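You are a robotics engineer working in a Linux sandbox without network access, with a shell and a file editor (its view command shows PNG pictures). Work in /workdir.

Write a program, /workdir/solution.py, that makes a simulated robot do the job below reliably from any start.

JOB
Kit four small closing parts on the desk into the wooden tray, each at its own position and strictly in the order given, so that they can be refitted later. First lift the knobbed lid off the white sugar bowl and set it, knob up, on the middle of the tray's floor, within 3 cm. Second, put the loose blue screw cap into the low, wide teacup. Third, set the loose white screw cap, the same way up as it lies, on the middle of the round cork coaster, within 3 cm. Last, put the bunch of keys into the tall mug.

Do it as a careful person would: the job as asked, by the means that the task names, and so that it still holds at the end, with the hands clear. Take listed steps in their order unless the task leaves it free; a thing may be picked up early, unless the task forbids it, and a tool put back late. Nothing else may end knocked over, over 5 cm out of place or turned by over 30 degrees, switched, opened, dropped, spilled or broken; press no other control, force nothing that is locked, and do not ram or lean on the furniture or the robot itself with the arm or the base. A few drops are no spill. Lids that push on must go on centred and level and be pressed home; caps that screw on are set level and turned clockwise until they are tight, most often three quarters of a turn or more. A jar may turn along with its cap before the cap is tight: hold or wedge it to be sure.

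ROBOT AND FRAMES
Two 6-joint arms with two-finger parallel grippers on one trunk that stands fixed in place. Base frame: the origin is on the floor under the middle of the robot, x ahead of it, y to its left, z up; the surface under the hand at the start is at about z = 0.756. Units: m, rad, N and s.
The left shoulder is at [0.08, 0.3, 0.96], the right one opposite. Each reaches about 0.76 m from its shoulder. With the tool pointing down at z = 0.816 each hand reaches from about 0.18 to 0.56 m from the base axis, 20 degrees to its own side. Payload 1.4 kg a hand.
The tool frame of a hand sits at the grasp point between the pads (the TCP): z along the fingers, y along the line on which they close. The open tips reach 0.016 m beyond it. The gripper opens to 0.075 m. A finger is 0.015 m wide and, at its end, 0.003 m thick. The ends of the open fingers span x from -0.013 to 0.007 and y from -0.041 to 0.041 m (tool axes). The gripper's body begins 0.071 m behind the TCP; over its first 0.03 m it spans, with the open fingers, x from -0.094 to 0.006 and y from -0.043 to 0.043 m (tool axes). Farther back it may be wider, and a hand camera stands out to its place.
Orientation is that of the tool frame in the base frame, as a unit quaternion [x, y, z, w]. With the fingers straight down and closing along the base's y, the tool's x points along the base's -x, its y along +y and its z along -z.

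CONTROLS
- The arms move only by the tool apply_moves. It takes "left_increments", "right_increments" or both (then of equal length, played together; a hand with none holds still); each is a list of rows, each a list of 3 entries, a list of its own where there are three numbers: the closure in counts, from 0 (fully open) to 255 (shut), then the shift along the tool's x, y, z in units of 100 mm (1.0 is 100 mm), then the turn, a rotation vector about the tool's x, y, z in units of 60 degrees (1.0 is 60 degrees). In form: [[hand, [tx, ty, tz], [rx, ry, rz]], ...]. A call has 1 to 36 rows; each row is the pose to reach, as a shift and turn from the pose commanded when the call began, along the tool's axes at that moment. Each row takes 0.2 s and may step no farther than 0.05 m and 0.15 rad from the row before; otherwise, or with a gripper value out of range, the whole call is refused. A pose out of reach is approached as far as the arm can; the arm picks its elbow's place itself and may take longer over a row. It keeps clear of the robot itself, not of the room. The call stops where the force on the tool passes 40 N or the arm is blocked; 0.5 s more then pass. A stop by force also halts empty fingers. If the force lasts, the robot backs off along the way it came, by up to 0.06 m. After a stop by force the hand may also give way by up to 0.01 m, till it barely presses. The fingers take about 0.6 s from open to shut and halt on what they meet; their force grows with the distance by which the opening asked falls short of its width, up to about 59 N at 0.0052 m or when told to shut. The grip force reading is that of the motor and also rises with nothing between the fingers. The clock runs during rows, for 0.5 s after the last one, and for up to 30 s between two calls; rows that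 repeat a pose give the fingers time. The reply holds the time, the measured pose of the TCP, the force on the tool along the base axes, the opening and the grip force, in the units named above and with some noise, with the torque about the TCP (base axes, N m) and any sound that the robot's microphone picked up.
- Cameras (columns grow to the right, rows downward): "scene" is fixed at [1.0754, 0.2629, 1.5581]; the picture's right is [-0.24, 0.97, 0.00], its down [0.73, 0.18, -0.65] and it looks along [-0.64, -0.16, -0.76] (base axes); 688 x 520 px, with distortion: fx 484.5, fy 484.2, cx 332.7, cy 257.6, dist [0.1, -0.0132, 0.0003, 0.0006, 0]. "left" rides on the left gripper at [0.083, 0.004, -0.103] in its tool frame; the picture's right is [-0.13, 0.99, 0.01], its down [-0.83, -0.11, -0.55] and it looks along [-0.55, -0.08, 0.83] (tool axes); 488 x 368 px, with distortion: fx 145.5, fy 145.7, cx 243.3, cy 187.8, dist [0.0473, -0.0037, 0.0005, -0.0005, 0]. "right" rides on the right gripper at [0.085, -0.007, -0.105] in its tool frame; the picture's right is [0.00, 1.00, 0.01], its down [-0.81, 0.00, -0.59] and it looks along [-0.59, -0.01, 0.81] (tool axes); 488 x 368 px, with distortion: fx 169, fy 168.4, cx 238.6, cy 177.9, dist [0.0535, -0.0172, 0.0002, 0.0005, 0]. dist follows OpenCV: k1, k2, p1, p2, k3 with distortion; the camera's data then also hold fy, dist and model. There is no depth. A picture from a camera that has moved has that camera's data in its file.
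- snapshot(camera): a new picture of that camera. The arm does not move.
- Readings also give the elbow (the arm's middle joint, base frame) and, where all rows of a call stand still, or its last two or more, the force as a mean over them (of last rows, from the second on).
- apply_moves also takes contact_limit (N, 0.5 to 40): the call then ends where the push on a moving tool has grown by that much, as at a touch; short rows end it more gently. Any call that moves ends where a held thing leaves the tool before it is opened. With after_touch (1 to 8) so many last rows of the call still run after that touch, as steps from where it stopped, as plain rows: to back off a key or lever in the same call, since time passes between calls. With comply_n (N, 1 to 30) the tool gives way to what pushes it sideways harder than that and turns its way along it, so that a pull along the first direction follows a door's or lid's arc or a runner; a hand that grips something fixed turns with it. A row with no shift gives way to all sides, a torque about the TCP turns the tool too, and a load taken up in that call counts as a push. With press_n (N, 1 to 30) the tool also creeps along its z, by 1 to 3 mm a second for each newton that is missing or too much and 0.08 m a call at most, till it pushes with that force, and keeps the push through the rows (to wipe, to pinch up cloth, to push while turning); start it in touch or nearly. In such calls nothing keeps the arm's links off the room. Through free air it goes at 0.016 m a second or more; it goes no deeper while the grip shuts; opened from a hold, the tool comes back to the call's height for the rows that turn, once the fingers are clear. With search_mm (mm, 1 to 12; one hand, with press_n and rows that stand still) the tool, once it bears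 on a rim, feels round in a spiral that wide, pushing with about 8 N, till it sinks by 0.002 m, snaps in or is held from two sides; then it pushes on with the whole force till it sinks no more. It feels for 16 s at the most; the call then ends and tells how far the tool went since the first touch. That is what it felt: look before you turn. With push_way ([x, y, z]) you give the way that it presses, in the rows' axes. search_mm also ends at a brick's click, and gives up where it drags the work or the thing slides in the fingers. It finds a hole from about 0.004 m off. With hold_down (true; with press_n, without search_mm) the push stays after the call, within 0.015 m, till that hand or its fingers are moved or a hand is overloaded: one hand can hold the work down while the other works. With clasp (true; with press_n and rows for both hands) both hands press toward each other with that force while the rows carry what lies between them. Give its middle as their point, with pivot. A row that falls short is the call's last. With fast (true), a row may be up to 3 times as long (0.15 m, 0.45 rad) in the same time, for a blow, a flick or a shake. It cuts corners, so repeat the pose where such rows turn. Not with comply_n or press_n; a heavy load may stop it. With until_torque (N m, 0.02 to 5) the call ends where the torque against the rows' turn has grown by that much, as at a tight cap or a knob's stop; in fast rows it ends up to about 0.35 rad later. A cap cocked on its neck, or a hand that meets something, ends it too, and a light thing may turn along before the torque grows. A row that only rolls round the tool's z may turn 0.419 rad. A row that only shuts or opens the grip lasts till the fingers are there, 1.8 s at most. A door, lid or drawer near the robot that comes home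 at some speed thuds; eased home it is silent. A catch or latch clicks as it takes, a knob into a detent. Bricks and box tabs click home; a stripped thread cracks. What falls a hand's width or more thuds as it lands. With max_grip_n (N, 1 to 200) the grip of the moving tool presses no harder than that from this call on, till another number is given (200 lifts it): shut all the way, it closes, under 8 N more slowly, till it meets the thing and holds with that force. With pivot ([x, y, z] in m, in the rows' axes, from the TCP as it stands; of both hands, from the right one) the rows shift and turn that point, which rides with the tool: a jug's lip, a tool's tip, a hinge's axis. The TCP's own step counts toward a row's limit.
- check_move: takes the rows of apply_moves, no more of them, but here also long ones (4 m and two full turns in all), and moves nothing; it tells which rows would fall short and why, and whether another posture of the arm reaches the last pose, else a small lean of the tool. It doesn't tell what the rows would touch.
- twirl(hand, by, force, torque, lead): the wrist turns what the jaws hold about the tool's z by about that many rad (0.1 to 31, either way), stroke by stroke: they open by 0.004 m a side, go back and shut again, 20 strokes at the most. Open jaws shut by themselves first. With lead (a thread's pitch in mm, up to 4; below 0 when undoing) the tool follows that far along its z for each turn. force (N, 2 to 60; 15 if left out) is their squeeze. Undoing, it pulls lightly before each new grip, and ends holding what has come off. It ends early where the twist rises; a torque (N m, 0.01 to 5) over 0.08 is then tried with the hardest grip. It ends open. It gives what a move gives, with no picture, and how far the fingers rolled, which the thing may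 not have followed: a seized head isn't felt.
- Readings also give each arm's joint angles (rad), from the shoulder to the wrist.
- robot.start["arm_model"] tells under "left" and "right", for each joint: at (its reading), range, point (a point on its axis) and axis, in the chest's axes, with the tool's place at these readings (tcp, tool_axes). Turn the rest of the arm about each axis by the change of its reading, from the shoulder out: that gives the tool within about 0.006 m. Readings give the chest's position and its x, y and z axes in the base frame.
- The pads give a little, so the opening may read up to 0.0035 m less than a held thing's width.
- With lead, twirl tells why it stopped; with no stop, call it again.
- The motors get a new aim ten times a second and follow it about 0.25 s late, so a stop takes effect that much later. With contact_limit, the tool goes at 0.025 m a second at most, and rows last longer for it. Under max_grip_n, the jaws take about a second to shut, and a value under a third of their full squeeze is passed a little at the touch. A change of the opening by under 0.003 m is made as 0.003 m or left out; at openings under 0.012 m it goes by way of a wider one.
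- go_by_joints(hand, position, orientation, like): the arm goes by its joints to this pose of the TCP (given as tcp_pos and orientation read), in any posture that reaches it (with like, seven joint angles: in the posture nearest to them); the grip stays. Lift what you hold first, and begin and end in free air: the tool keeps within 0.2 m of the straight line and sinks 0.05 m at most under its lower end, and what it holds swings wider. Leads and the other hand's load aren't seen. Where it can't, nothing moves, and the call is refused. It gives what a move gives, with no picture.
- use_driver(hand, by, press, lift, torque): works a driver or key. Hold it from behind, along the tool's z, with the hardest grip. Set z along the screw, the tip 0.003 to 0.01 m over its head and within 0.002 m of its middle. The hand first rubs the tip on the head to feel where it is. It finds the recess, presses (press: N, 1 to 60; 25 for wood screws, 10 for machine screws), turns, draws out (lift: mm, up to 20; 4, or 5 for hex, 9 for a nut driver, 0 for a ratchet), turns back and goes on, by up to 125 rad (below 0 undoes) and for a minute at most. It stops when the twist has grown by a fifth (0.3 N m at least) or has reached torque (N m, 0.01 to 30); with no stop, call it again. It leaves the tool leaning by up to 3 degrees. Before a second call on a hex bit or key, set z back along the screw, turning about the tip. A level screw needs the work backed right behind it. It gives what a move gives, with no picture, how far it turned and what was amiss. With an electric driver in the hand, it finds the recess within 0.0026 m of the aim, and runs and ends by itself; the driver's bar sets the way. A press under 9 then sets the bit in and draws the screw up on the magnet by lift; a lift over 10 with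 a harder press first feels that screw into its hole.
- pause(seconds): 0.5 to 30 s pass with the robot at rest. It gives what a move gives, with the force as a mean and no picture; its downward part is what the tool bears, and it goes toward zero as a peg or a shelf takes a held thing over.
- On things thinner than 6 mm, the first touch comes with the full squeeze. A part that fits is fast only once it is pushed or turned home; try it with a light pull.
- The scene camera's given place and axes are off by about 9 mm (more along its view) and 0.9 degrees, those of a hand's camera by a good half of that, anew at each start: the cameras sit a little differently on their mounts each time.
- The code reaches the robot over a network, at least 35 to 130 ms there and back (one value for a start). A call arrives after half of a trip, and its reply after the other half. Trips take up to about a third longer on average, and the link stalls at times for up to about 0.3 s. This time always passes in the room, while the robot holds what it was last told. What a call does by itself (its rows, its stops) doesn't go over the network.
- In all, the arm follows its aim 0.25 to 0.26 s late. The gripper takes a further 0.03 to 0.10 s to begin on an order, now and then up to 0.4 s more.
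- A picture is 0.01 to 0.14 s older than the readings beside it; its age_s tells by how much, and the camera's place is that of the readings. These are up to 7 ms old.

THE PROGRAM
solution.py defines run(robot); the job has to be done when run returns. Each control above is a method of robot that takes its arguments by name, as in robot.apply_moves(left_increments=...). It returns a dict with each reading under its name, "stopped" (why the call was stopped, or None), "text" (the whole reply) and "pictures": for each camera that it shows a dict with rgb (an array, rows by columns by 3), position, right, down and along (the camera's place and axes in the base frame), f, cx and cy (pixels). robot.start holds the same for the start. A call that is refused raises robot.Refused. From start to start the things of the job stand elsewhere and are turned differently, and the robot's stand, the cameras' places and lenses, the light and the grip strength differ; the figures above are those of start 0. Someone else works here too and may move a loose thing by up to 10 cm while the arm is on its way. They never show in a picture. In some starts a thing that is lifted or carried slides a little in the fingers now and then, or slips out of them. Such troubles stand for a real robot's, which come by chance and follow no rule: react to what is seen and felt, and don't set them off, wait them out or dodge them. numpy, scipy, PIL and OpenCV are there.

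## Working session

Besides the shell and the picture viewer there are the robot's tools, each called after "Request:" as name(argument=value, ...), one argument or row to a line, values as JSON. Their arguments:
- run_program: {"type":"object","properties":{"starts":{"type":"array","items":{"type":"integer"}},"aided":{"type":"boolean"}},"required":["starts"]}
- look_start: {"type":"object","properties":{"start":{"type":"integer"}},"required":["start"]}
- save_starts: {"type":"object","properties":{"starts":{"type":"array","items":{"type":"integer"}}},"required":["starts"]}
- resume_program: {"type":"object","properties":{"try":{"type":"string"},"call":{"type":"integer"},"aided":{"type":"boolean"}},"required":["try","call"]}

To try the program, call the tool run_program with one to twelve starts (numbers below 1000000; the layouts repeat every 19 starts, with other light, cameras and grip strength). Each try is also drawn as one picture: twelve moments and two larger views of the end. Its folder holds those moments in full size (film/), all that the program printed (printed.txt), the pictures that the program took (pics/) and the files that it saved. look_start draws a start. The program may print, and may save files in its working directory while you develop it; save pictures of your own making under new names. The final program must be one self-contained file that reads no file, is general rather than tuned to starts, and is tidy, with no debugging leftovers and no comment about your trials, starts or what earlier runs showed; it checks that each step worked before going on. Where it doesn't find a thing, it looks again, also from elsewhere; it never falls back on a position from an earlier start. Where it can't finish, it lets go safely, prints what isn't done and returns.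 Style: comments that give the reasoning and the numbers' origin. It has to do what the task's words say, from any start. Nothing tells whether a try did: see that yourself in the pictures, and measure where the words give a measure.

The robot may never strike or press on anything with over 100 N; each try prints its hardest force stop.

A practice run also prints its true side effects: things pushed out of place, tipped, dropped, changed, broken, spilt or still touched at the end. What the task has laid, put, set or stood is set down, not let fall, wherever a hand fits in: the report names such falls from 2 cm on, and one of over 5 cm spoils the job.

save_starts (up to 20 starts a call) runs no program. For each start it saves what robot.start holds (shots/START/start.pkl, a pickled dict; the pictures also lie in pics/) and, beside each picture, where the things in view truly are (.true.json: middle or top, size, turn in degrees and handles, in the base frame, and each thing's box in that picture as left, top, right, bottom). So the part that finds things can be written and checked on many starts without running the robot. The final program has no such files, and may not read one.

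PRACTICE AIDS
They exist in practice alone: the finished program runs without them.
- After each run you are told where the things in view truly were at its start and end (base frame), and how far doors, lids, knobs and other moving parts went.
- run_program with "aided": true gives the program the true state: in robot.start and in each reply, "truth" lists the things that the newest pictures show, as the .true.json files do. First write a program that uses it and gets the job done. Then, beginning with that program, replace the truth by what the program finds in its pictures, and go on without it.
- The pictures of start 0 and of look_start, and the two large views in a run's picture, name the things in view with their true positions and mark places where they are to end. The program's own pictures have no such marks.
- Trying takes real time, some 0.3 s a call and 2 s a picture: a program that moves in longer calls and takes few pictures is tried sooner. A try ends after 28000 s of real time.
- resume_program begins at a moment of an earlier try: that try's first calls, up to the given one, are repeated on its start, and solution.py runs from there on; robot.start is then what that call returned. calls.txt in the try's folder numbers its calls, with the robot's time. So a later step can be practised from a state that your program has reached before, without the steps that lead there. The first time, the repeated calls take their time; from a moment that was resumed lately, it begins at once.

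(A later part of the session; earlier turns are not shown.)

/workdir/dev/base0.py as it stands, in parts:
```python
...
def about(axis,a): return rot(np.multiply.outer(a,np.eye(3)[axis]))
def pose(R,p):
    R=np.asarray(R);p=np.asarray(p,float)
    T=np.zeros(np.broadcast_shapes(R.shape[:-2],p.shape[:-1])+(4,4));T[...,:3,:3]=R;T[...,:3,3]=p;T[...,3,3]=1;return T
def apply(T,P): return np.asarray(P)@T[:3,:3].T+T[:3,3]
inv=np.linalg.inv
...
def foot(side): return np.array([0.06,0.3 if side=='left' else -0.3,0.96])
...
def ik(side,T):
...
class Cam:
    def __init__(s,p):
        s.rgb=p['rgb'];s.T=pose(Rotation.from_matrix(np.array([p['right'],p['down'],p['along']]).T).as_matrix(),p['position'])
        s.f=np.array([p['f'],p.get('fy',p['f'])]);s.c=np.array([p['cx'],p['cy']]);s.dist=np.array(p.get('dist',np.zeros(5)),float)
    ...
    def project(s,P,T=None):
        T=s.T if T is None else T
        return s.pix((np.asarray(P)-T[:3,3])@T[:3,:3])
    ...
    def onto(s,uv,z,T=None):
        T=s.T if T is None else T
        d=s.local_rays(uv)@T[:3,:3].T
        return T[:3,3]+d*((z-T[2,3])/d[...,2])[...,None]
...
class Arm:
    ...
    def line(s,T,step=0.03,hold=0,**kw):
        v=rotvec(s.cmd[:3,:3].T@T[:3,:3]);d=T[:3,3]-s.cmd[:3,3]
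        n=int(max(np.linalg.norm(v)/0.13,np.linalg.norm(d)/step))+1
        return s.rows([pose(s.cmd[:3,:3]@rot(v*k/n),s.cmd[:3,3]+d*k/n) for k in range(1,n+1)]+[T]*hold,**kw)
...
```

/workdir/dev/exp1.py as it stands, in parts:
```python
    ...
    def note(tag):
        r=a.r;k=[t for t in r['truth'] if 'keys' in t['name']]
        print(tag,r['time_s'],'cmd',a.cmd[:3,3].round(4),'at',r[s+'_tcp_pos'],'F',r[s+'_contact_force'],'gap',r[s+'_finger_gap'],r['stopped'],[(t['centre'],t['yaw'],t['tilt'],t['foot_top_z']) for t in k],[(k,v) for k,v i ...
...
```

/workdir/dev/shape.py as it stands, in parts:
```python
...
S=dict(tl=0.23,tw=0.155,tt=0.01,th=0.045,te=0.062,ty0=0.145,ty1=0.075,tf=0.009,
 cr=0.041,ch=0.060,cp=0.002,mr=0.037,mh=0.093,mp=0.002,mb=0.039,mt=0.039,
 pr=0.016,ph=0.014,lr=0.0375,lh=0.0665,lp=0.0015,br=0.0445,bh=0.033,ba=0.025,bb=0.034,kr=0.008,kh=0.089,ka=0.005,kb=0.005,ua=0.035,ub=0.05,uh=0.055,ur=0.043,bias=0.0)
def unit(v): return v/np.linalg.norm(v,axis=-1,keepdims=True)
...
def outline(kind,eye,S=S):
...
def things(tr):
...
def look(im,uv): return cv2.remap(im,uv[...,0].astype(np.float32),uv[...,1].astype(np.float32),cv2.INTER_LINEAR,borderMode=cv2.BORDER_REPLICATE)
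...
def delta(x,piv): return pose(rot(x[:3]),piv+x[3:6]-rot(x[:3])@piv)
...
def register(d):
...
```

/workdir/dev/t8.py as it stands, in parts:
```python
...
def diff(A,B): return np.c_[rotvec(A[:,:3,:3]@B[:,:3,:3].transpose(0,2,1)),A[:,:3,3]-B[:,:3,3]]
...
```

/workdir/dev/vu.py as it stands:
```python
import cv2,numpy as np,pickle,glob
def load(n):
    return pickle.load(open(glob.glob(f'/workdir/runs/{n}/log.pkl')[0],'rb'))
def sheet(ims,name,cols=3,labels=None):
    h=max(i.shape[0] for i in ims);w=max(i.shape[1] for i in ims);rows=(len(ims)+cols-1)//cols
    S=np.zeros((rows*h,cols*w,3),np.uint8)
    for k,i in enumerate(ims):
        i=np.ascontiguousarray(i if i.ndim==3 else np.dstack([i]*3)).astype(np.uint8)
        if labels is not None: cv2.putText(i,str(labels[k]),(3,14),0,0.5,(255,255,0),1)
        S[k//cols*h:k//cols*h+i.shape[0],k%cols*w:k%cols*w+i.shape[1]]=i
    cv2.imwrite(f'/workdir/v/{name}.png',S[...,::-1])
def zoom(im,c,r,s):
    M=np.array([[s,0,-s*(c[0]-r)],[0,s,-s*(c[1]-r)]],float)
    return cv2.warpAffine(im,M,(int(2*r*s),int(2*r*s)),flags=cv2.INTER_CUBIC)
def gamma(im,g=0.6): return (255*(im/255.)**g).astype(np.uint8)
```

```bash
cd /workdir/dev; cat > t9.py <<'E'
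from shape import *
S.update(json.load(open('S.json')))
np.set_printoptions(precision=1,suppress=True,linewidth=200)
D=pickle.load(open('/tmp/reg.pkl','rb'));M=pickle.load(open('/tmp/mount.pkl','rb'))
for key in sorted({(d['run'],d['side']) for d in D})[1::2]:
    E=[d for d in D if (d['run'],d['side'])==key];s=key[1]
    q=ik(s,np.array([d['tool'] for d in E]))[0];qc=ik(s,np.array([d['cmd'] for d in E]))[0];e=(qc-q)[1:]*1000;dq=np.diff(qc,axis=0)
    print(key,'up',np.array([np.median(e[dq[:,j]>0.05,j]) for j in range(6)]),'dn',np.array([np.median(e[dq[:,j]<-0.05,j]) for j in range(6)]),'sd',np.array([np.std(e[dq[:,j]>0.05,j]) for j in range(6)]))
import itertools
def box(a,b): return np.array(list(itertools.product(*zip(a,b))))
ims=[]
for n in('003_start19','003_start1','006_start31','006_start21'):
    L=load(n);c=Cam(L['start']['pictures']['scene']);c.mask=np.zeros(c.rgb.shape[:2],np.uint8);d=dict(c=c,W=things(L['start']['truth']),piv=c.T[:3,3],hand=False);register(d);Ts=delta(d['x'],d['piv'])@c.T
    if n=='003_start19':
        print('bar',c.onto([[104,143],[133,90],[250,150],[400,151]],0.9,Ts)*1000,c.onto([[104,143],[133,90],[250,150],[400,151]],0.88,Ts)*1000)
    cand=[]
    for r in D:
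        if r['run']!=n: continue
        e=L['log'][int(r['name'].split('/')[1])]
        if 'scene' not in e['pics']: continue
        T=r['Tc']@inv(M[(n,r['side'])])@pose(np.eye(3),[0.0014,0,0.0048]);v=unit(apply(inv(T),Ts[:3,3]));cand.append((abs(v[1]),len(cand),T,e))
    for _,_,T,e in sorted(cand)[::-1][:2 if '003' in n else 1]:
        ctr=c.project(apply(T,[0,0,-0.08]),Ts);im=gamma(zoom(e['pics']['scene']['rgb'],ctr,120,2),0.55)
        parts=[box([0.068,-0.015,-0.118],[0.098,0.015,-0.088]),box([-0.085,-0.048,-0.092],[-0.003,0.048,-0.072])]
        for s in(-1,1): parts.append((np.array([[-0.007,0,0.016],[-0.07,0.003,-0.058],[-0.007,0.003,0.016],[-0.07,0.024,-0.058],[0.008,0,0.011],[0.008,0.003,-0.058],[0.008,0.003,0.011],[0.008,0.024,-0.058]])+[0,0.0375,0])*[1,s,1])
        for p in parts:
            uv=((c.project(apply(T,p),Ts)-ctr+120)*2).round().astype(int)
            for i in range(8):
                for b in(1,2,4):
                    if not i&b: cv2.line(im,tuple(uv[i]),tuple(uv[i|b]),(0,255,0),1,cv2.LINE_AA)
        ims.append(im)
sheet(ims,'a',3)
E
python3 t9.py 2>/dev/null
```

```text
('003_start1', 'right') up [ -4.1  33.5 -75.6 129.    0.3   4.3] dn [  -5.5  -30.1 -151.9  109.   -10.6   -6.1] sd [ 3.8 23.6 59.3 17.9  3.   2.8]
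('003_start19', 'right') up [ 2.9 14.3  0.8 13.5  9.5  6.3] dn [ -2.2  -8.2 -17.   -1.8  -1.9  -2.3] sd [2.3 3.3 5.3 7.1 1.6 1.5]
('006_start21', 'right') up [ 2.3 10.2  6.8  6.8  2.7  5.9] dn [ -2.2 -15.   -7.   -8.3  -4.1  -6.4] sd [ 1.8  4.9 14.4  4.3  2.4  2. ]
('006_start22', 'right') up [ 1.1 18.3  7.8  8.2  0.7  4.1] dn [ -2.9  -9.2 -22.7  -4.9  -7.4  -4.4] sd [1.7 6.8 9.8 5.8 1.5 0.5]
('006_start23', 'right') up [ 3.4 11.7  2.1  8.5  3.1  5.5] dn [ -1.9  -5.3 -10.4  -1.5  -4.1  -6. ] sd [3.3 4.9 3.  3.3 4.  1.1]
('006_start25', 'right') up [5.1 6.3 4.  7.  6.4 5.1] dn [ -3.3  -7.4 -13.2 -12.9  -4.7  -3.6] sd [3.8 9.7 8.5 7.2 1.  1.6]
('006_start26', 'right') up [2.  8.3 6.4 4.2 4.3 4. ] dn [ -5.1 -10.9  -5.9  -3.6  -6.9  -7. ] sd [1.5 4.5 4.8 1.4 1.5 1.2]
('006_start27', 'right') up [1.4 8.2 1.6 2.6 2.8 6. ] dn [ -1.8  -9.8 -12.3  -1.3  -5.4  -6.8] sd [1.2 4.6 5.3 5.3 1.3 1.6]
('006_start29', 'right') up [ 0.2 16.6 -1.   9.4  6.3  6.4] dn [ -4.   -4.9 -15.4  -3.4  -1.7  -3.1] sd [0.6 7.4 7.  6.2 3.2 1.2]
('006_start31', 'right') up [ 4.7 15.6  4.6  3.6  8.9  7.6] dn [ -2.2 -12.7 -20.5  -8.   -7.8  -8.2] sd [3.  6.3 9.6 6.  1.7 1.7]
('006_start33', 'right') up [ 0.3 11.6  7.1 11.1  2.1  2.2] dn [ -5.9 -11.9  -8.1  -5.1  -7.   -5.2] sd [2.6 7.5 3.8 7.9 0.4 1.9]
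bar [[ 197.8 -423.8  900. ]
 [   1.  -417.2  900. ]
 [ 209.6 -117.8  900. ]
 [ 206.   197.5  900. ]] [[ 171.8 -439.3  880. ]
 [ -30.7 -432.6  880. ]
 [ 184.  -124.5  880. ]
 [ 180.3  200.   880. ]]
```

View /workdir/v/a.png

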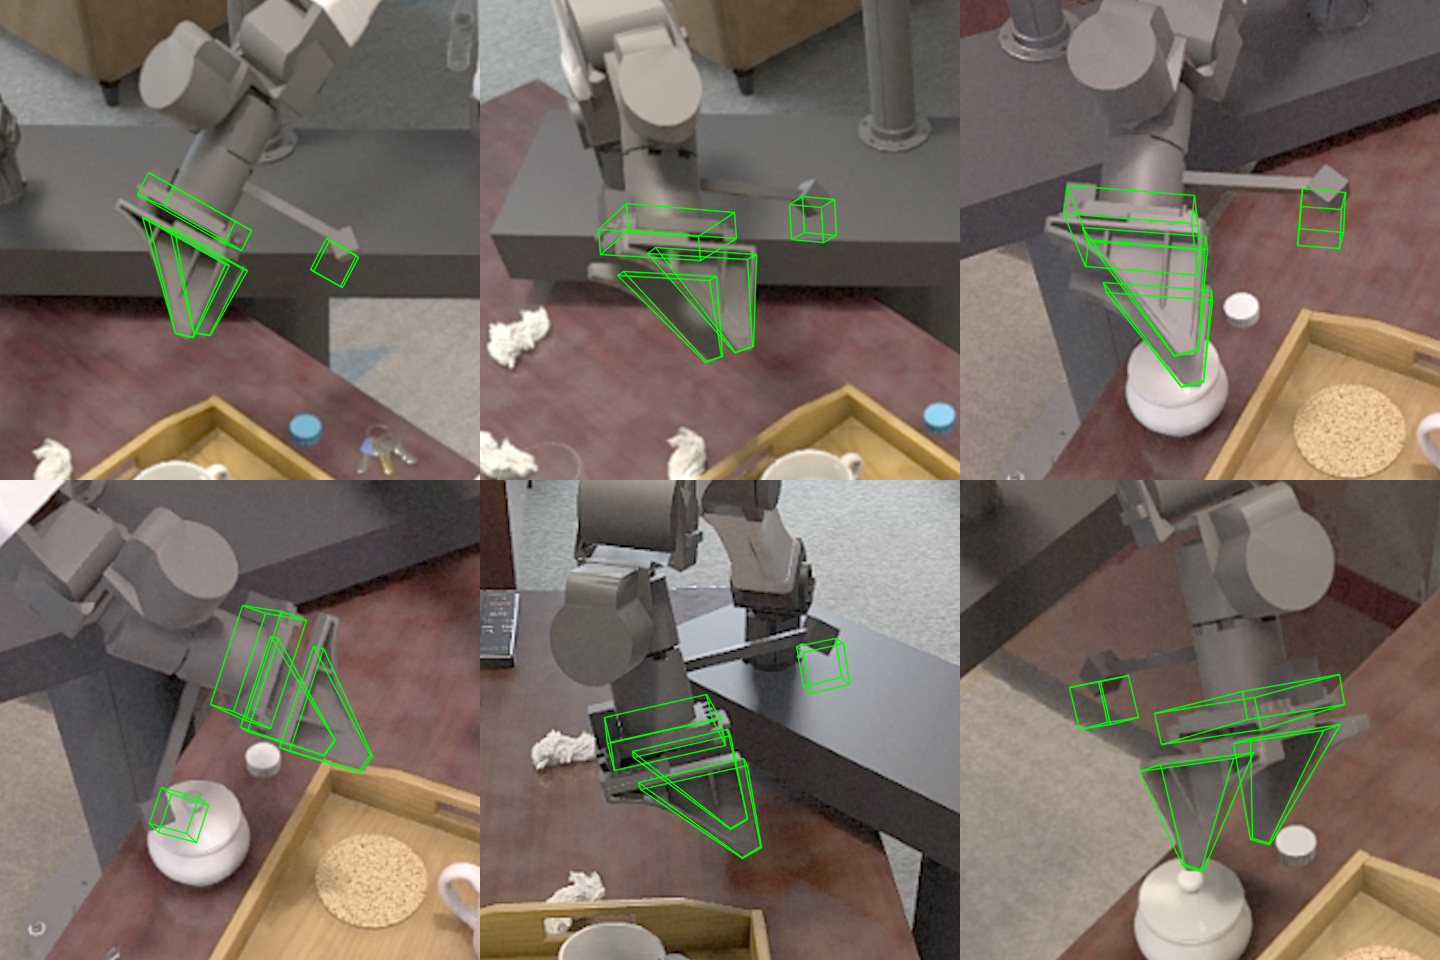

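```bash
cd /workdir/dev; python3 -c "
from shape import *
L=load('003_start1')['log']
for e in L[:6]:
    r=e['r'];print(e['tag'],e['cmd'][:3,3].round(4),r['right_tcp_pos'],r['right_contact_force'],r['stopped'],ik('right',e['cmd'])[0].round(2),[ (k,v) for k,v in r.items() if not k.startswith(('left_','right_','chest','text','time','stopped'))])
"; head -20 ../runs/003_start1/calls.txt | tr '\n' ';'; cat S.json
```

```text
keys high [ 0.491 -0.17   0.928] [0.4899, -0.1698, 0.9321] [-4.5, -1.8, -0.4] None [0.29 0.75 0.98 1.23 0.   0.  ] [("right joints allow a turn about the tool's z of", [2.094, -2.094])]
keys low [ 0.491 -0.17   0.838] [0.49, -0.1711, 0.8418] [-12.9, -3.3, -0.9] None [ 0.29  1.01  0.9   1.24  0.   -0.  ] [("right joints allow a turn about the tool's z of", [2.094, -2.094])]
lid high [ 0.405 -0.042  0.928] [0.4026, -0.0391, 0.8996] [4.2, 3.2, 0.6] None [0.64 0.39 1.58 0.74 0.   0.  ] [("right joints allow a turn about the tool's z of", [2.094, -2.094])]
lid low [ 0.405 -0.042  0.893] [0.4031, -0.0396, 0.8633] [4.3, 3.8, -1.3] None [0.64 0.2  2.13 0.03 0.   0.  ] [("right joints allow a turn about the tool's z of", [2.094, -2.094])]
grip [ 0.405 -0.042  0.973] [0.4026, -0.0412, 0.9402] [-0.9, -0.1, -2.3] None [0.64 0.09 1.91 0.35 0.   0.  ] [("right joints allow a turn about the tool's z of", [2.094, -2.094])]
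grip [ 0.405 -0.042  0.973] [0.4026, -0.0412, 0.9404] [-0.6, 0.9, -2.0] None [0.64 0.09 1.91 0.35 0.   0.  ] [("right joints allow a turn about the tool's z of", [2.094, -2.094])]
1 1.4 s apply_moves;2 2.7 s apply_moves;3 4.5 s apply_moves;4 4.5 s snapshot;5 4.6 s snapshot;6 5.7 s apply_moves;7 5.8 s snapshot;8 7.2 s apply_moves;9 8.9 s apply_moves;10 8.9 s snapshot;11 10.1 s apply_moves;12 10.2 s snapshot;13 10.2 s snapshot;14 11.4 s apply_moves;15 12.3 s apply_moves;16 12.3 s snapshot;17 13.3 s apply_moves;18 13.3 s snapshot;19 14.7 s apply_moves;20 14.8 s snapshot;{"tl": 0.2299704182465917, "tw": 0.1549373347376205, "tt": 0.010363048707732879, "th": 0.04445371638742837, "te": 0.06186263883388808, "ty0": 0.14437069612832473, "ty1": 0.07862890920658072, "tf": 0.00868271607609348, "cr": 0.041984255786231085, "ch": 0.06217752737395977, "cp": 0.0018388112845404813, "mr": 0.0379156306693044, "mh": 0.09522258196231963, "mp": 0.0019297212725177663, "mb": 0.038348296666527025, "mt": 0.03955767864656903, "pr": 0.016012461304292826, "ph": 0.01399853734475595, "lr": 0.03826944048353591, "lh": 0.06803135342527775, "lp": 0.00048499006326787865, "br": 0.04415889662982922, "bh": 0.03557775357798851, "ba": 0.026414349100107645, "bb": 0.03141394621407227, "kr": 0.007453488054998704, "kh": 0.09093455811915874, "ka": 0.004657308872388008, "kb": 0.005202696025853182, "ua": 0.034233307693123535, "ub": 0.05102123303163337, "uh": 0.05326433849470434, "ur": 0.042899119897406864, "bias": 0.21118637349274977}
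```

```bash
cd /workdir/dev; cp /tmp/reg.pkl /tmp/mount.pkl .; cat > t10.py <<'E'
from shape import *
D=pickle.load(open('/tmp/reg.pkl','rb'));ims=[]
for n in sorted({d['run'] for d in D}):
    L=load(n)
    for r in D:
        if r['run']!=n: continue
        e=L['log'][int(r['name'].split('/')[1])]
        if e['tag'] not in('bunch of keys','keys low'): continue
        k=[t for t in e.get('truth',L['start']['truth']) if 'keys' in t['name']][0];c=Cam(e['pics'][e['side']])
        g=(np.arange(600)-300)/6000;X,Y=np.meshgrid(g,-g);P=np.dstack([X,Y,0*X])@about(2,np.radians(k['yaw'])).T+k['centre']
        ims.append(look(c.rgb,c.project(P,r['Tc'])))
m=np.ascontiguousarray(gamma(np.mean(ims,0),0.7))
for i in range(0,600,60):
    for j in range(0,600,60): cv2.circle(m,(i,j),1 if (i,j)!=(300,300) else 3,(0,255,0),-1)
sm=[cv2.resize(gamma(i,0.7),(200,200),interpolation=cv2.INTER_AREA) for i in ims[:9]]
sheet([m,np.vstack([np.hstack(sm[i:i+3]) for i in(0,3,6)])],'a',2)
E
python3 t10.py
```

```text
(no output)
```

View /workdir/v/a.png

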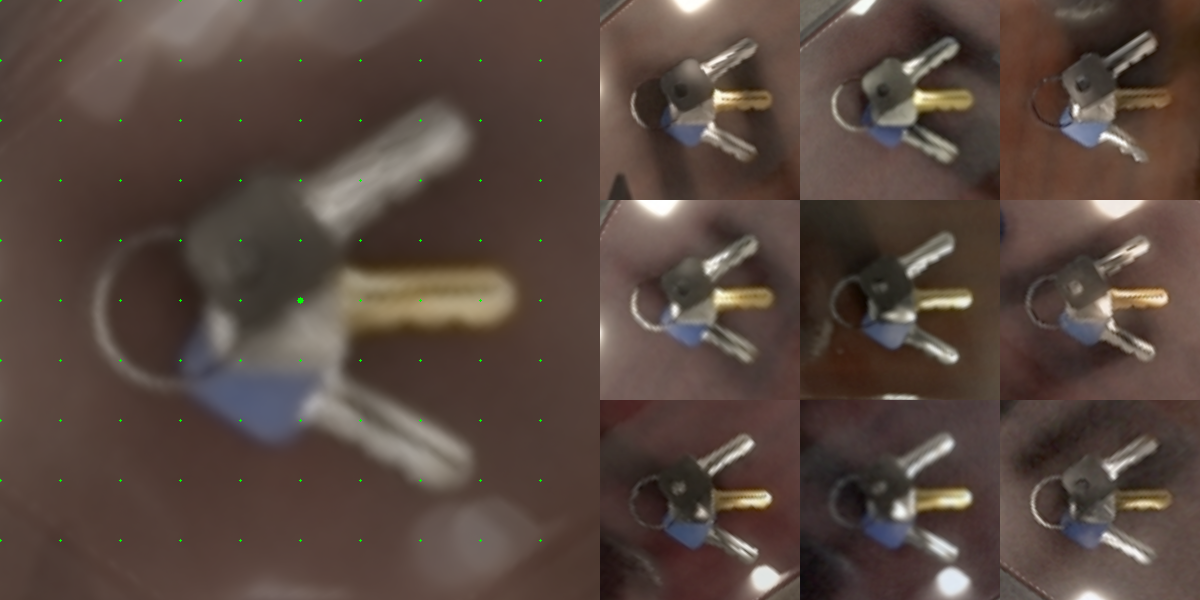

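```bash
mkdir -p /workdir/src && cd /workdir/src; cat > p1_geometry.py <<'E'
"""Kit the sugar bowl's lid, two screw caps and a bunch of keys into the wooden tray.

Seeing:   outlines of the tray and the crockery are fitted to the edges in every picture. One
          Kalman filter holds the things' places together with the errors of the scene camera
          and of the arms' readings, so each picture also tells where the hand truly is.
Planning: the goals lie near the end of the arms' reach, so the tool has to lean. Grips and
          releases are chosen from many leans against a height map of all that was seen.
Doing:    look, grip, check the grip, look again, set down, and check by sight; a part that was
          moved, missed or lost is searched for and taken again.

Units are m, rad and N unless a name says otherwise. Poses are 4 x 4 matrices in the base frame.
"""
import copy
import itertools
from collections import namedtuple

import cv2
import numpy as np
from numpy.linalg import inv, norm
from scipy.spatial.transform import Rotation

# ------------------------------------------------------------------------------------ geometry

X, Y, Z = np.eye(3)


def unit(v):
    return v / np.maximum(norm(v, axis=-1, keepdims=True), 1e-12)


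def rotation(vector):
    return Rotation.from_rotvec(vector).as_matrix()


def rotation_vector(matrix):
    return Rotation.from_matrix(matrix).as_rotvec()


def about(axis, angle):
    return rotation(np.multiply.outer(angle, axis))


def pose(axes, place):
    result = np.zeros(np.broadcast_shapes(np.shape(axes)[:-2], np.shape(place)[:-1]) + (4, 4))
    result[..., :3, :3], result[..., :3, 3], result[..., 3, 3] = axes, place, 1
    return result


def shifted(frame, shift):
    return pose(frame[..., :3, :3], frame[..., :3, 3] + shift)


def nudged(frame, change):
    """The pose turned about its own origin by change[:3] and shifted by change[3:]."""
    return pose(rotation(change[:3]) @ frame[:3, :3], frame[:3, 3] + change[3:])


def difference(a, b):
    """The change that nudges pose b onto pose a."""
    return np.r_[rotation_vector(a[:3, :3] @ b[:3, :3].T), a[:3, 3] - b[:3, 3]]


def apply(frame, points):
    """Points taken from a frame (or from each of a stack of frames) into its parent."""
    place = frame[:3, 3] if frame.ndim == 2 else frame[:, None, :3, 3]
    return np.asarray(points) @ np.swapaxes(frame[..., :3, :3], -1, -2) + place


def combinations(*values):
    return [v.ravel() for v in np.meshgrid(*values, indexing="ij")]


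def circle(radius, height, count):
    angle = np.arange(count) * 2 * np.pi / count
    return np.c_[radius * np.cos(angle), radius * np.sin(angle), np.full(count, height)]


def disc(radius_cells):
    return cv2.getStructuringElement(cv2.MORPH_ELLIPSE, (2 * radius_cells + 1,) * 2)


def sample(image, where, how=cv2.INTER_LINEAR):
    """The image's values at a two-dimensional array of (column, row) places."""
    return cv2.remap(image, where.astype(np.float32), None, how, borderMode=cv2.BORDER_REPLICATE)


# ------------------------------------------------------------------------------------ the arms

# Link sizes as robot.start["arm_model"] gives them. Angles here have the right arm's signs for
# both arms, and the fifth is counted from the straight wrist.
SIDES = ("left", "right")
ARM_AXIS = {"left": np.array([0.06, 0.3, 0.96]), "right": np.array([0.06, -0.3, 0.96])}
SHOULDER, UPPER_ARM, FOREARM, WRIST_LINK = 0.02, 0.264, 0.2523, 0.074
STRAIGHT_ELBOW = 0.2402
WRIST_TO_TCP = np.array([0.0442, 0, 0.166])
LEAST_BEND = 0.15   # the elbow is kept this far from straight
LONGEST = np.sqrt(UPPER_ARM ** 2 + FOREARM ** 2 + 2 * UPPER_ARM * FOREARM * np.cos(LEAST_BEND))
JOINT_LOW = np.array([-1.6, -0.9, 0.0, -1.5, -1.4, -2.03])   # a little inside the given ranges
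JOINT_HIGH = np.array([1.6, 2.0, 2.9, 1.5, 1.4, 2.03])


def arm_points(side, joints):
    """Shoulder, elbow, fourth joint and wrist centre."""
    q1, q2, q3, q4 = np.moveaxis(joints, -1, 0)[:4]
    outward = np.stack([np.cos(q1), np.sin(q1), np.zeros_like(q1)], -1)
    points = [ARM_AXIS[side] + SHOULDER * outward]
    for length, slope in ((UPPER_ARM, q2), (FOREARM, q2 + q3 - STRAIGHT_ELBOW),
                          (WRIST_LINK, q2 + q3 + q4)):
        slope = np.asarray(slope)[..., None]
        points.append(points[-1] + length * (np.sin(slope) * outward + np.cos(slope) * Z))
    return points


def tool_pose(side, joints):
    q1, q2, q3, q4, q5, q6 = np.moveaxis(joints, -1, 0)
    axes = about(Z, q1) @ about(Y, q2 + q3 + q4) @ about(X, q5) @ about(Z, q6)
    return pose(axes, arm_points(side, joints)[-1] + axes @ WRIST_TO_TCP)


def solve_arm(side, tool):
    """Joint angles for tool poses, and the room (m) left to the nearest limit; below 0 if none."""
    axes = tool[..., :3, :3]
    wrist = tool[..., :3, 3] - axes @ WRIST_TO_TCP - ARM_AXIS[side]
    q1 = np.arctan2(wrist[..., 1], wrist[..., 0])
    local = about(Z, -q1) @ axes
    slope = np.arctan2(local[..., 0, 2], local[..., 2, 2]) % (2 * np.pi)
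    q5 = -np.arcsin(np.clip(local[..., 1, 2], -1, 1))
    q6 = np.arctan2(local[..., 1, 0], local[..., 1, 1])
    out = norm(wrist[..., :2], axis=-1) - SHOULDER - WRIST_LINK * np.sin(slope)
    up = wrist[..., 2] - WRIST_LINK * np.cos(slope)
    span = np.hypot(out, up)
    bend = np.arccos(np.clip((np.minimum(span, LONGEST) ** 2 - UPPER_ARM ** 2 - FOREARM ** 2)
                             / (2 * UPPER_ARM * FOREARM), -1, 1))
    q2 = np.arctan2(out, up) - np.arctan2(FOREARM * np.sin(bend),
                                          UPPER_ARM + FOREARM * np.cos(bend))
    q3 = bend + STRAIGHT_ELBOW
    joints = np.stack([q1, q2, q3, slope - q2 - q3, q5, q6], -1)
    turn_left = np.minimum(joints - JOINT_LOW, JOINT_HIGH - joints).min(-1)
    room = np.minimum(LONGEST - span, 0.15 * turn_left)   # a radian counts as a hand's length
    return np.clip(joints, JOINT_LOW, JOINT_HIGH), room


def sag(joints):
    """How far each joint gives under the arm's weight, unseen by its motor.

    The lever arms follow from the posture; the factors are measured with the hand cameras.
    """
    _, q2, q3, q4, q5, _ = joints
    slope = q2 + q3 + q4
    shoulder = 0.0059 * np.sin(q2) + 0.0035 * np.sin(q2 + q3 - STRAIGHT_ELBOW)
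    return np.array([0, shoulder, 0, 0.009 * np.sin(slope) - 0.003,
                     0.011 * np.sin(q5) * np.cos(slope), 0])


def heading_to(side, place):
    offset = np.asarray(place)[..., :2] - ARM_AXIS[side][:2]
    return np.arctan2(offset[..., 1], offset[..., 0])


def leaning(heading, lean, roll=0.0):
    """Tool axes that lean from straight down toward a heading; unrolled, the jaws close level."""
    return about(Z, heading) @ about(Y, np.pi - lean) @ about(Z, roll)


# The hand in tool axes: the given figures, filled in from pictures of the gripper. Of a finger,
# y counts outward from its pad.
FULL_GAP = 0.075
FINGER = np.array([[-0.072, 0.003, -0.058], [-0.007, 0.000, 0.016],
                   [-0.072, 0.020, -0.058], [-0.007, 0.003, 0.016],
                   [0.008, 0.003, -0.058], [0.008, 0.000, 0.0105],
                   [0.008, 0.023, -0.058], [0.008, 0.003, 0.0105]])
FINGER_OUTER_EDGE = np.array([[7.9, 1.9, 11.0], [8.1, 6.2, -14.4], [8.4, 7.1, -17.9],
                              [8.4, 21.4, -52.1]]) / 1000
FINGER_INNER_EDGE = np.array([[-6.9, -0.1, 11.2], [-17.0, -0.2, -0.2],
                              [-34.8, 0.9, -20.5], [-45.9, 1.7, -32.4]]) / 1000
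PAD_END = np.array([0.0, 0, 0.013])          # the middle of a pad's end
PAD_AXIS = np.array([0.375, 0, 0.927])       # the pads slant 22 degrees toward the camera


def block(low, high):
    return np.array(list(itertools.product(*zip(low, high))), float)


def gripper_blocks(gap):
    """Corners of the two fingers, their two slides, the body's plate and its motor."""
    half = [FINGER, block([-0.095, -0.02, -0.071], [0.008, 0.024, -0.058])]
    moving = [(part + gap / 2 * Y) * [1, sign, 1] for part in half for sign in (-1, 1)]
    return moving + [block([-0.09, -0.048, -0.092], [0.002, 0.048, -0.071]),
                     block([-0.075, -0.031, -0.16], [-0.013, 0.031, -0.092])]


def rear_blocks(mount):
    """Corners of the wrist, the camera's bracket and its housing, which lies behind the lens."""
    return [block([-0.089, -0.045, -0.24], [0.001, 0.045, -0.15]),
            block([-0.013, -0.006, -0.126], [0.085, 0.006, -0.114]),
            apply(mount, block([-0.018, -0.012, -0.032], [0.018, 0.012, -0.002]))]


def fill(corners, spacing):
    """A lattice of points through a block, about that far apart."""
    points = corners.reshape(2, 2, 2, 3)
    for axis in range(3):
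        low, high = np.take(points, 0, axis), np.take(points, 1, axis)
        count = int(norm(high - low, axis=-1).mean() / spacing) + 2
        points = np.linspace(low, high, count, axis=axis)
    return points.reshape(-1, 3)


def hand_points(gap, mount):
    """Points of the fingers and of the rest of the hand."""
    blocks = gripper_blocks(gap) + rear_blocks(mount)
    spacings = (0.009, 0.009, 0.02, 0.02, 0.025, 0.04, 0.05, 0.015, 0.015)
    parts = [fill(corners, spacing) for corners, spacing in zip(blocks, spacings)]
    return np.vstack(parts[:2]), np.vstack(parts[2:])


E
cat > p2_shapes.py <<'E'
# ---------------------------------------------------------------------------------- the things
#
# Sizes are measured on the things; the filter scales each thing by the few percent that it
# differs. A thing's frame lies in the middle of its foot. An outline is a list of point sets on
# the edges that show from a given eye, each with the directions to its darker side: faces that
# look up are brighter than upright ones, and china is brighter than wood.

TRAY_HALF = np.array([0.23, 0.155])
TRAY_WALL, TRAY_FLOOR, TRAY_SIDE, TRAY_END = 0.0104, 0.0088, 0.0445, 0.062
TRAY_END_SLOPE = (0.0786, 0.1444)   # between these offsets an end wall drops to the sides' height
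LID_SEAT, KNOB_HEIGHT, KNOB_WIDTH = 0.058, 0.032, 0.015
CAP_RADIUS, CAP_HEIGHT = 0.016, 0.014
COASTER_RADIUS, COASTER_HEIGHT = 0.05, 0.006
CUP_FLOOR = 0.007


def edge(points, tangent, dark, eye, rounding=0.0):
    across = unit(np.cross(tangent, points - eye))
    across *= np.sign((across * dark).sum(-1, keepdims=True))
    return points + rounding * across, across


def straight_edge(a, b, dark, eye, count):
    a, b = np.asarray(a, float), np.asarray(b, float)
    return edge(a + np.outer((np.arange(count) + 0.5) / count, b - a), b - a, dark, eye)


def round_edge(radius, height, eye, count, rounding=0.0, dark_outside=True):
    outward = circle(1, 0, count)
    return edge(circle(radius, height, count), np.cross(Z, outward),
                outward if dark_outside else -outward, eye, rounding)


def flanks(radius, height, flare, eye):
    """Where the eye's rays graze a turned surface; flare is its radius' growth with height."""
    cosine = (radius + flare * (eye[2] - height)) / max(norm(eye[:2]), 1e-6)
    grazed = abs(cosine) < 1
    angle = np.arctan2(eye[1], eye[0]) + np.outer([1, -1], np.arccos(cosine[grazed])).ravel()
    radius, height, flare = (np.tile(v[grazed], 2) for v in (radius, height, flare))
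    outward = np.c_[np.cos(angle), np.sin(angle)]
    return np.c_[outward * radius[:, None], height], unit(np.c_[outward, -flare])


def belly(radius, height, half_axes, angles, eye):
    """Flanks of a profile that is an arc of an ellipse, widest at that radius and height."""
    a, b = half_axes
    return flanks(radius - a + a * np.cos(angles), height + b * np.sin(angles),
                  -a / b * np.tan(angles), eye)


def tray_outline(eye):
    (length, width), (inner_length, inner_width) = TRAY_HALF, TRAY_HALF - TRAY_WALL
    near, far = TRAY_END_SLOPE
    crest = [(-far, TRAY_SIDE), (-near, TRAY_END), (near, TRAY_END), (far, TRAY_SIDE)]

    def side(y, z, reach, dark):
        return [straight_edge([-reach, y, z], [reach, y, z], dark * Y, eye, 36)]

    def end(x, dark):
        return [straight_edge([x, *a], [x, *b], dark * X, eye, count)
                for a, b, count in zip(crest, crest[1:], (6, 14, 6))]

    edges = []
    for s in (-1, 1):
        edges += side(s * width, TRAY_SIDE, length, s) + end(s * length, s)
        if s * eye[1] < inner_width - 0.03:   # this wall's inner face shows
            edges += side(s * inner_width, TRAY_SIDE, inner_length, -s)
            edges += side(s * inner_width, TRAY_FLOOR, inner_length, s)
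        if s * eye[0] < inner_length - 0.03:
            edges += end(s * inner_length, -s)
            edges.append(straight_edge([s * inner_length, -inner_width, TRAY_FLOOR],
                                       [s * inner_length, inner_width, TRAY_FLOOR], s * X, eye, 20))
    return edges


def cup_rim(name, eye):
    return [round_edge(*SHAPES[name].rim, eye, 36, 0.0019),
            round_edge(*SHAPES[name].rim, eye, 24, 0.0019, dark_outside=False)]


def teacup_outline(eye):
    return cup_rim("teacup", eye) + [
        belly(0.0429, 0.0533, (0.0342, 0.051), np.linspace(-0.8, 0, 8), eye)]


def mug_outline(eye):
    return cup_rim("mug", eye) + [
        flanks(np.linspace(0.0383, 0.0396, 12), np.linspace(0.015, 0.088, 12), np.zeros(12), eye)]


def bowl_outline(eye):
    return [belly(0.0442, 0.0356, (0.0264, 0.0314), np.linspace(-0.7, 0.6, 12), eye)]


def lid_outline(eye):
    return [round_edge(*SHAPES["lid"].rim, eye, 40, 0.0005)]


def cap_outline(eye):
    return [round_edge(CAP_RADIUS, CAP_HEIGHT, eye, 28)]


def finger_outline(gap, eye):
    edges = []
    for sign in (-1, 1):
        outer, inner = ((line + gap / 2 * Y) * [1, sign, 1]
                        for line in (FINGER_OUTER_EDGE, FINGER_INNER_EDGE))
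        edges += [straight_edge(a, b, -sign * Y, eye, count)
                  for a, b, count in zip(outer, outer[1:], (9, 2, 9))]
        edges += [straight_edge(a, b, sign * Y, eye, 6) for a, b in zip(inner, inner[1:])]
        edges.append(straight_edge(outer[0] - sign * 0.0012 * Y, outer[0] - sign * 0.0003 * Y,
                                   -Z, eye, 4))
    return edges


# rim: radius and height of the circle by which the thing is searched for.
# top: its height (second list) over the distance from its middle (first list), seen from above.
Shape = namedtuple("Shape", "outline rim top")
CAP = Shape(cap_outline, (CAP_RADIUS, CAP_HEIGHT), ([0, 0.0165], [CAP_HEIGHT] * 2))
SHAPES = {
    "tray": Shape(tray_outline, None, None),
    "mug": Shape(mug_outline, (0.0379, 0.0952),
                 ([0.030, 0.034, 0.035, 0.040], [CUP_FLOOR, 0.015, 0.096, 0.096])),
    "teacup": Shape(teacup_outline, (0.042, 0.0622),
                    ([0.019, 0.029, 0.036, 0.0385, 0.039, 0.044],
                     [CUP_FLOOR, 0.018, 0.034, 0.053, 0.063, 0.063])),
    "bowl": Shape(bowl_outline, None, ([0.039, 0.045], [0.065, 0.045])),
    "lid": Shape(lid_outline, (0.0383, 0.010),
                 ([0.008, 0.009, 0.02, 0.039], [0.037, 0.021, 0.018, 0.010])),
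    "blue cap": CAP,
    "white cap": CAP,
    "coaster": Shape(None, None, ([0, COASTER_RADIUS], [COASTER_HEIGHT] * 2)),
    "keys": Shape(None, None, ([0, 0.034], [0.007] * 2)),
}

# The keys lie fanned on their ring: x runs from the ring to the brass blade's tip (mm).
KEY_BLADES = {"steel": [[(5, 15.5), (24, 28)], [(5, -16.5), (24, -27)]],
              "brass": [[(10, 0.3), (31.5, 0.5)]]}
KEY_HEADS = {"blue": [(-19, -13), (-4, -24), (3, -12), (-13, -12), (-16, -5)],
             "steel": [(-12, -11), (7, -11), (7, 4), (-9, -5)],
             "dark": [(-19, 11), (-3, 21), (7, 6), (-9, -5)]}
KEY_RING = ((-21, -1.5), 12.5)
KEY_HULL = np.array([(-34, -1.5), (-30, 8), (-4, 21), (23, 32), (29, 27), (36, 0.5), (29, -27),
                     (23, -31.5), (-4, -24), (-30, -11)]) / 1000
# How each material differs from wood: in blue over red, in green over red, and in brightness.
KEY_LOOKS = {"steel": (0.4, 0.8, 1.0), "brass": (-0.1, 0.5, 1.0),
             "blue": (1.2, 1.3, 0.5), "dark": (0.35, 0.8, 0.1)}


def thing_pose(belief, name):
    """A thing's frame, scaled to its size, from its x, y, height over the desk, yaw and size."""
    x, y, rise, yaw, size = belief[name]
    return pose(size * about(Z, yaw), [x, y, belief["desk"][0] + rise])


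def tray_coordinates(belief, places):
    """Places (x, y) along and across the tray, from its middle."""
    x, y, _, yaw, size = belief["tray"]
    return (np.asarray(places)[..., :2] - [x, y]) @ about(Z, yaw)[:2, :2] / size


def beyond_tray(belief, places):
    """How far places lie outside the tray's outline; below 0 inside it."""
    return (abs(tray_coordinates(belief, places)) - TRAY_HALF).max(-1)


def floor_rise(belief, places):
    """The height over the desk of the surface at these places: desk, tray floor or coaster."""
    rise = TRAY_FLOOR * (beyond_tray(belief, places) < 0)
    if "coaster" in belief.found:
        on_cork = norm(np.asarray(places)[..., :2] - belief["coaster"][:2], axis=-1) < COASTER_RADIUS
        rise = rise + COASTER_HEIGHT * on_cork
    return rise


class Grid:
    """A square of cells on the desk; columns run along x and rows along y."""

    def __init__(self, middle, half_width, cell):
        count = round(half_width / cell)
        steps = np.arange(-count, count + 1) * cell
        self.cell = cell
        self.places = np.dstack(np.meshgrid(middle[0] + steps, middle[1] + steps))

    def cells(self, places):
        return (places[..., :2] - self.places[0, 0]) / self.cell

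    def around(self, middle, radius):
        low, high = (np.maximum(self.cells(middle[:2] + r), 0).astype(int) for r in (-radius, radius))
        return np.s_[low[1]:high[1] + 2, low[0]:high[0] + 2]

    def at_height(self, height):
        return np.dstack([self.places, np.broadcast_to(height, self.places.shape[:2])])


class Relief:
    """A height map of the desk and the things found on it, for sight lines and clearance."""

    def __init__(self, belief, without=(), cell=0.002):
        self.desk = belief["desk"][0]
        self.grid = Grid((0.5, 0), 0.62, cell)   # all that the hands can reach
        self.height = np.full(self.grid.places.shape[:2], self.desk, np.float32)
        self.owner = np.full(self.height.shape, -1, np.float32)
        self.padded = {}
        for number, name in enumerate(SHAPES):
            if name in belief.found and name not in without:
                patch, top = self._top(belief, name)
                top = np.where(top > 0, self.desk + belief[name][2] + belief[name][4] * top, 0)
                self.owner[patch][top > self.height[patch]] = number
                self.height[patch] = np.maximum(self.height[patch], top)

    def _top(self, belief, name):
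        if name == "tray":
            patch = self.grid.around(belief[name], 0.3)
            along, across = np.moveaxis(abs(tray_coordinates(belief, self.grid.places[patch])), -1, 0)
            top = np.where(across > TRAY_HALF[1] - TRAY_WALL, TRAY_SIDE, TRAY_FLOOR)
            top = np.where(along > TRAY_HALF[0] - TRAY_WALL,
                           np.interp(across, TRAY_END_SLOPE, [TRAY_END, TRAY_SIDE]), top)
            return patch, top * (along < TRAY_HALF[0]) * (across < TRAY_HALF[1])
        patch = self.grid.around(belief[name], 0.06)
        radius = norm(self.grid.places[patch] - belief[name][:2], axis=-1) / belief[name][4]
        return patch, np.interp(radius, *SHAPES[name].top, right=0)

    def hides(self, points, eye, name=None):
        """Which points (a 2-D array of them) the eye can't see.

        The map knows no overhangs, so a round thing isn't counted as hiding its own outline.
        """
        height = self.height
        if name not in (None, "tray"):
            height = np.where(self.owner == list(SHAPES).index(name), np.float32(0), height)
        rays = unit(eye - points).astype(np.float32)
        cells, level = self.grid.cells(points).astype(np.float32), points[..., 2] + 0.001
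        hidden = np.zeros(points.shape[:2], bool)
        for step in np.arange(0.005, 0.25, 0.005, dtype=np.float32):
            under = sample(height, cells + rays[..., :2] * (step / self.grid.cell), cv2.INTER_NEAREST)
            hidden |= under > level + step * rays[..., 2]
        return hidden

    def headroom(self, points, margin):
        """How far each set of points (rows of a 2-D array) can sink with that room at its sides."""
        if margin not in self.padded:
            self.padded[margin] = cv2.dilate(self.height, disc(round(margin / self.grid.cell)))
        under = sample(self.padded[margin], self.grid.cells(points), cv2.INTER_NEAREST)
        return (points[..., 2] - under).min(-1)


E
cat > p3_seeing.py <<'E'
# -------------------------------------------------------------------------------------- seeing

EDGE_BIAS_PX = 0.2   # blur makes the bright side of an edge look this much wider
HAND_PLAY = [0.003] * 3 + [0.001] * 3   # what the arm's error model leaves, anew at each pose


class Belief:
    """Named blocks of numbers with one joint Gaussian uncertainty."""

    def __init__(self):
        self.mean, self.cov, self.slots = np.zeros(0), np.zeros((0, 0)), {}
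        self.found = set()
        self.reset("desk", [0.758], [0.012])   # given: about 0.756, and 1 cm more or less
        self.reset("scene", np.zeros(6), [0.012] * 3 + [0.009] * 3)
        for side in SIDES:
            # The readings' few degrees of error sit mostly in the three wrist joints. Then come a
            # turn and a shift of the whole arm, and what is left of the camera's seat.
            self.reset(side + " joints", np.zeros(6), np.radians([0.5, 0.5, 0.5, 2.2, 2.2, 2.2]))
            self.reset(side + " arm", np.zeros(6), [0.006] * 3 + [0.006] * 3)
            self.reset(side + " seat", np.zeros(6), [0.005] * 3 + [0.0004] * 3)
            self.reset(side + " play", np.zeros(6), HAND_PLAY)

    def __getitem__(self, name):
        return self.mean[self.slots[name]]

    def reset(self, name, value, spread):
        if name not in self.slots:
            self.slots[name] = len(self.mean) + np.arange(len(value))
            self.mean, self.cov = np.pad(self.mean, (0, len(value))), np.pad(self.cov, (0, len(value)))
        slots = self.slots[name]
        self.mean[slots] = value
        self.cov[slots, :] = self.cov[:, slots] = 0
        self.loosen(name, spread)

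    def loosen(self, name, spread):
        self.cov[self.slots[name], self.slots[name]] += np.square(spread)

    def place(self, name, place, rise, yaw=0.0, size=1.0):
        """Start a thing afresh; its place is loose enough for the next fit to settle it."""
        self.reset(name, [*place[:2], rise, yaw, size], [0.03, 0.03, 0.0002 + 0.02 * rise, 0.03, 0.025])
        self.found.add(name)

    def with_mean(self, mean):
        other = copy.copy(self)
        other.mean = mean
        return other

    def true_tool(self, side, read):
        """Where the tool truly is when it reads as that pose."""
        joints = solve_arm(side, read)[0]
        bent = tool_pose(side, joints + sag(joints) + self[side + " joints"])
        error = difference(bent, tool_pose(side, joints))
        return nudged(read, error + self[side + " arm"] + self[side + " play"])


def gradient(image, blur=0.7):
    image = cv2.GaussianBlur(image.astype(np.float32), (0, 0), blur)
    return np.dstack([cv2.Sobel(image, -1, 1, 0), cv2.Sobel(image, -1, 0, 1)]) / 8


class View:
    """One picture with its lens. A hand's picture also has its side, read tool pose and mount."""

    def __init__(self, picture):
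        self.rgb = np.ascontiguousarray(picture["rgb"], np.uint8)
        axes = np.array([picture["right"], picture["down"], picture["along"]], float).T
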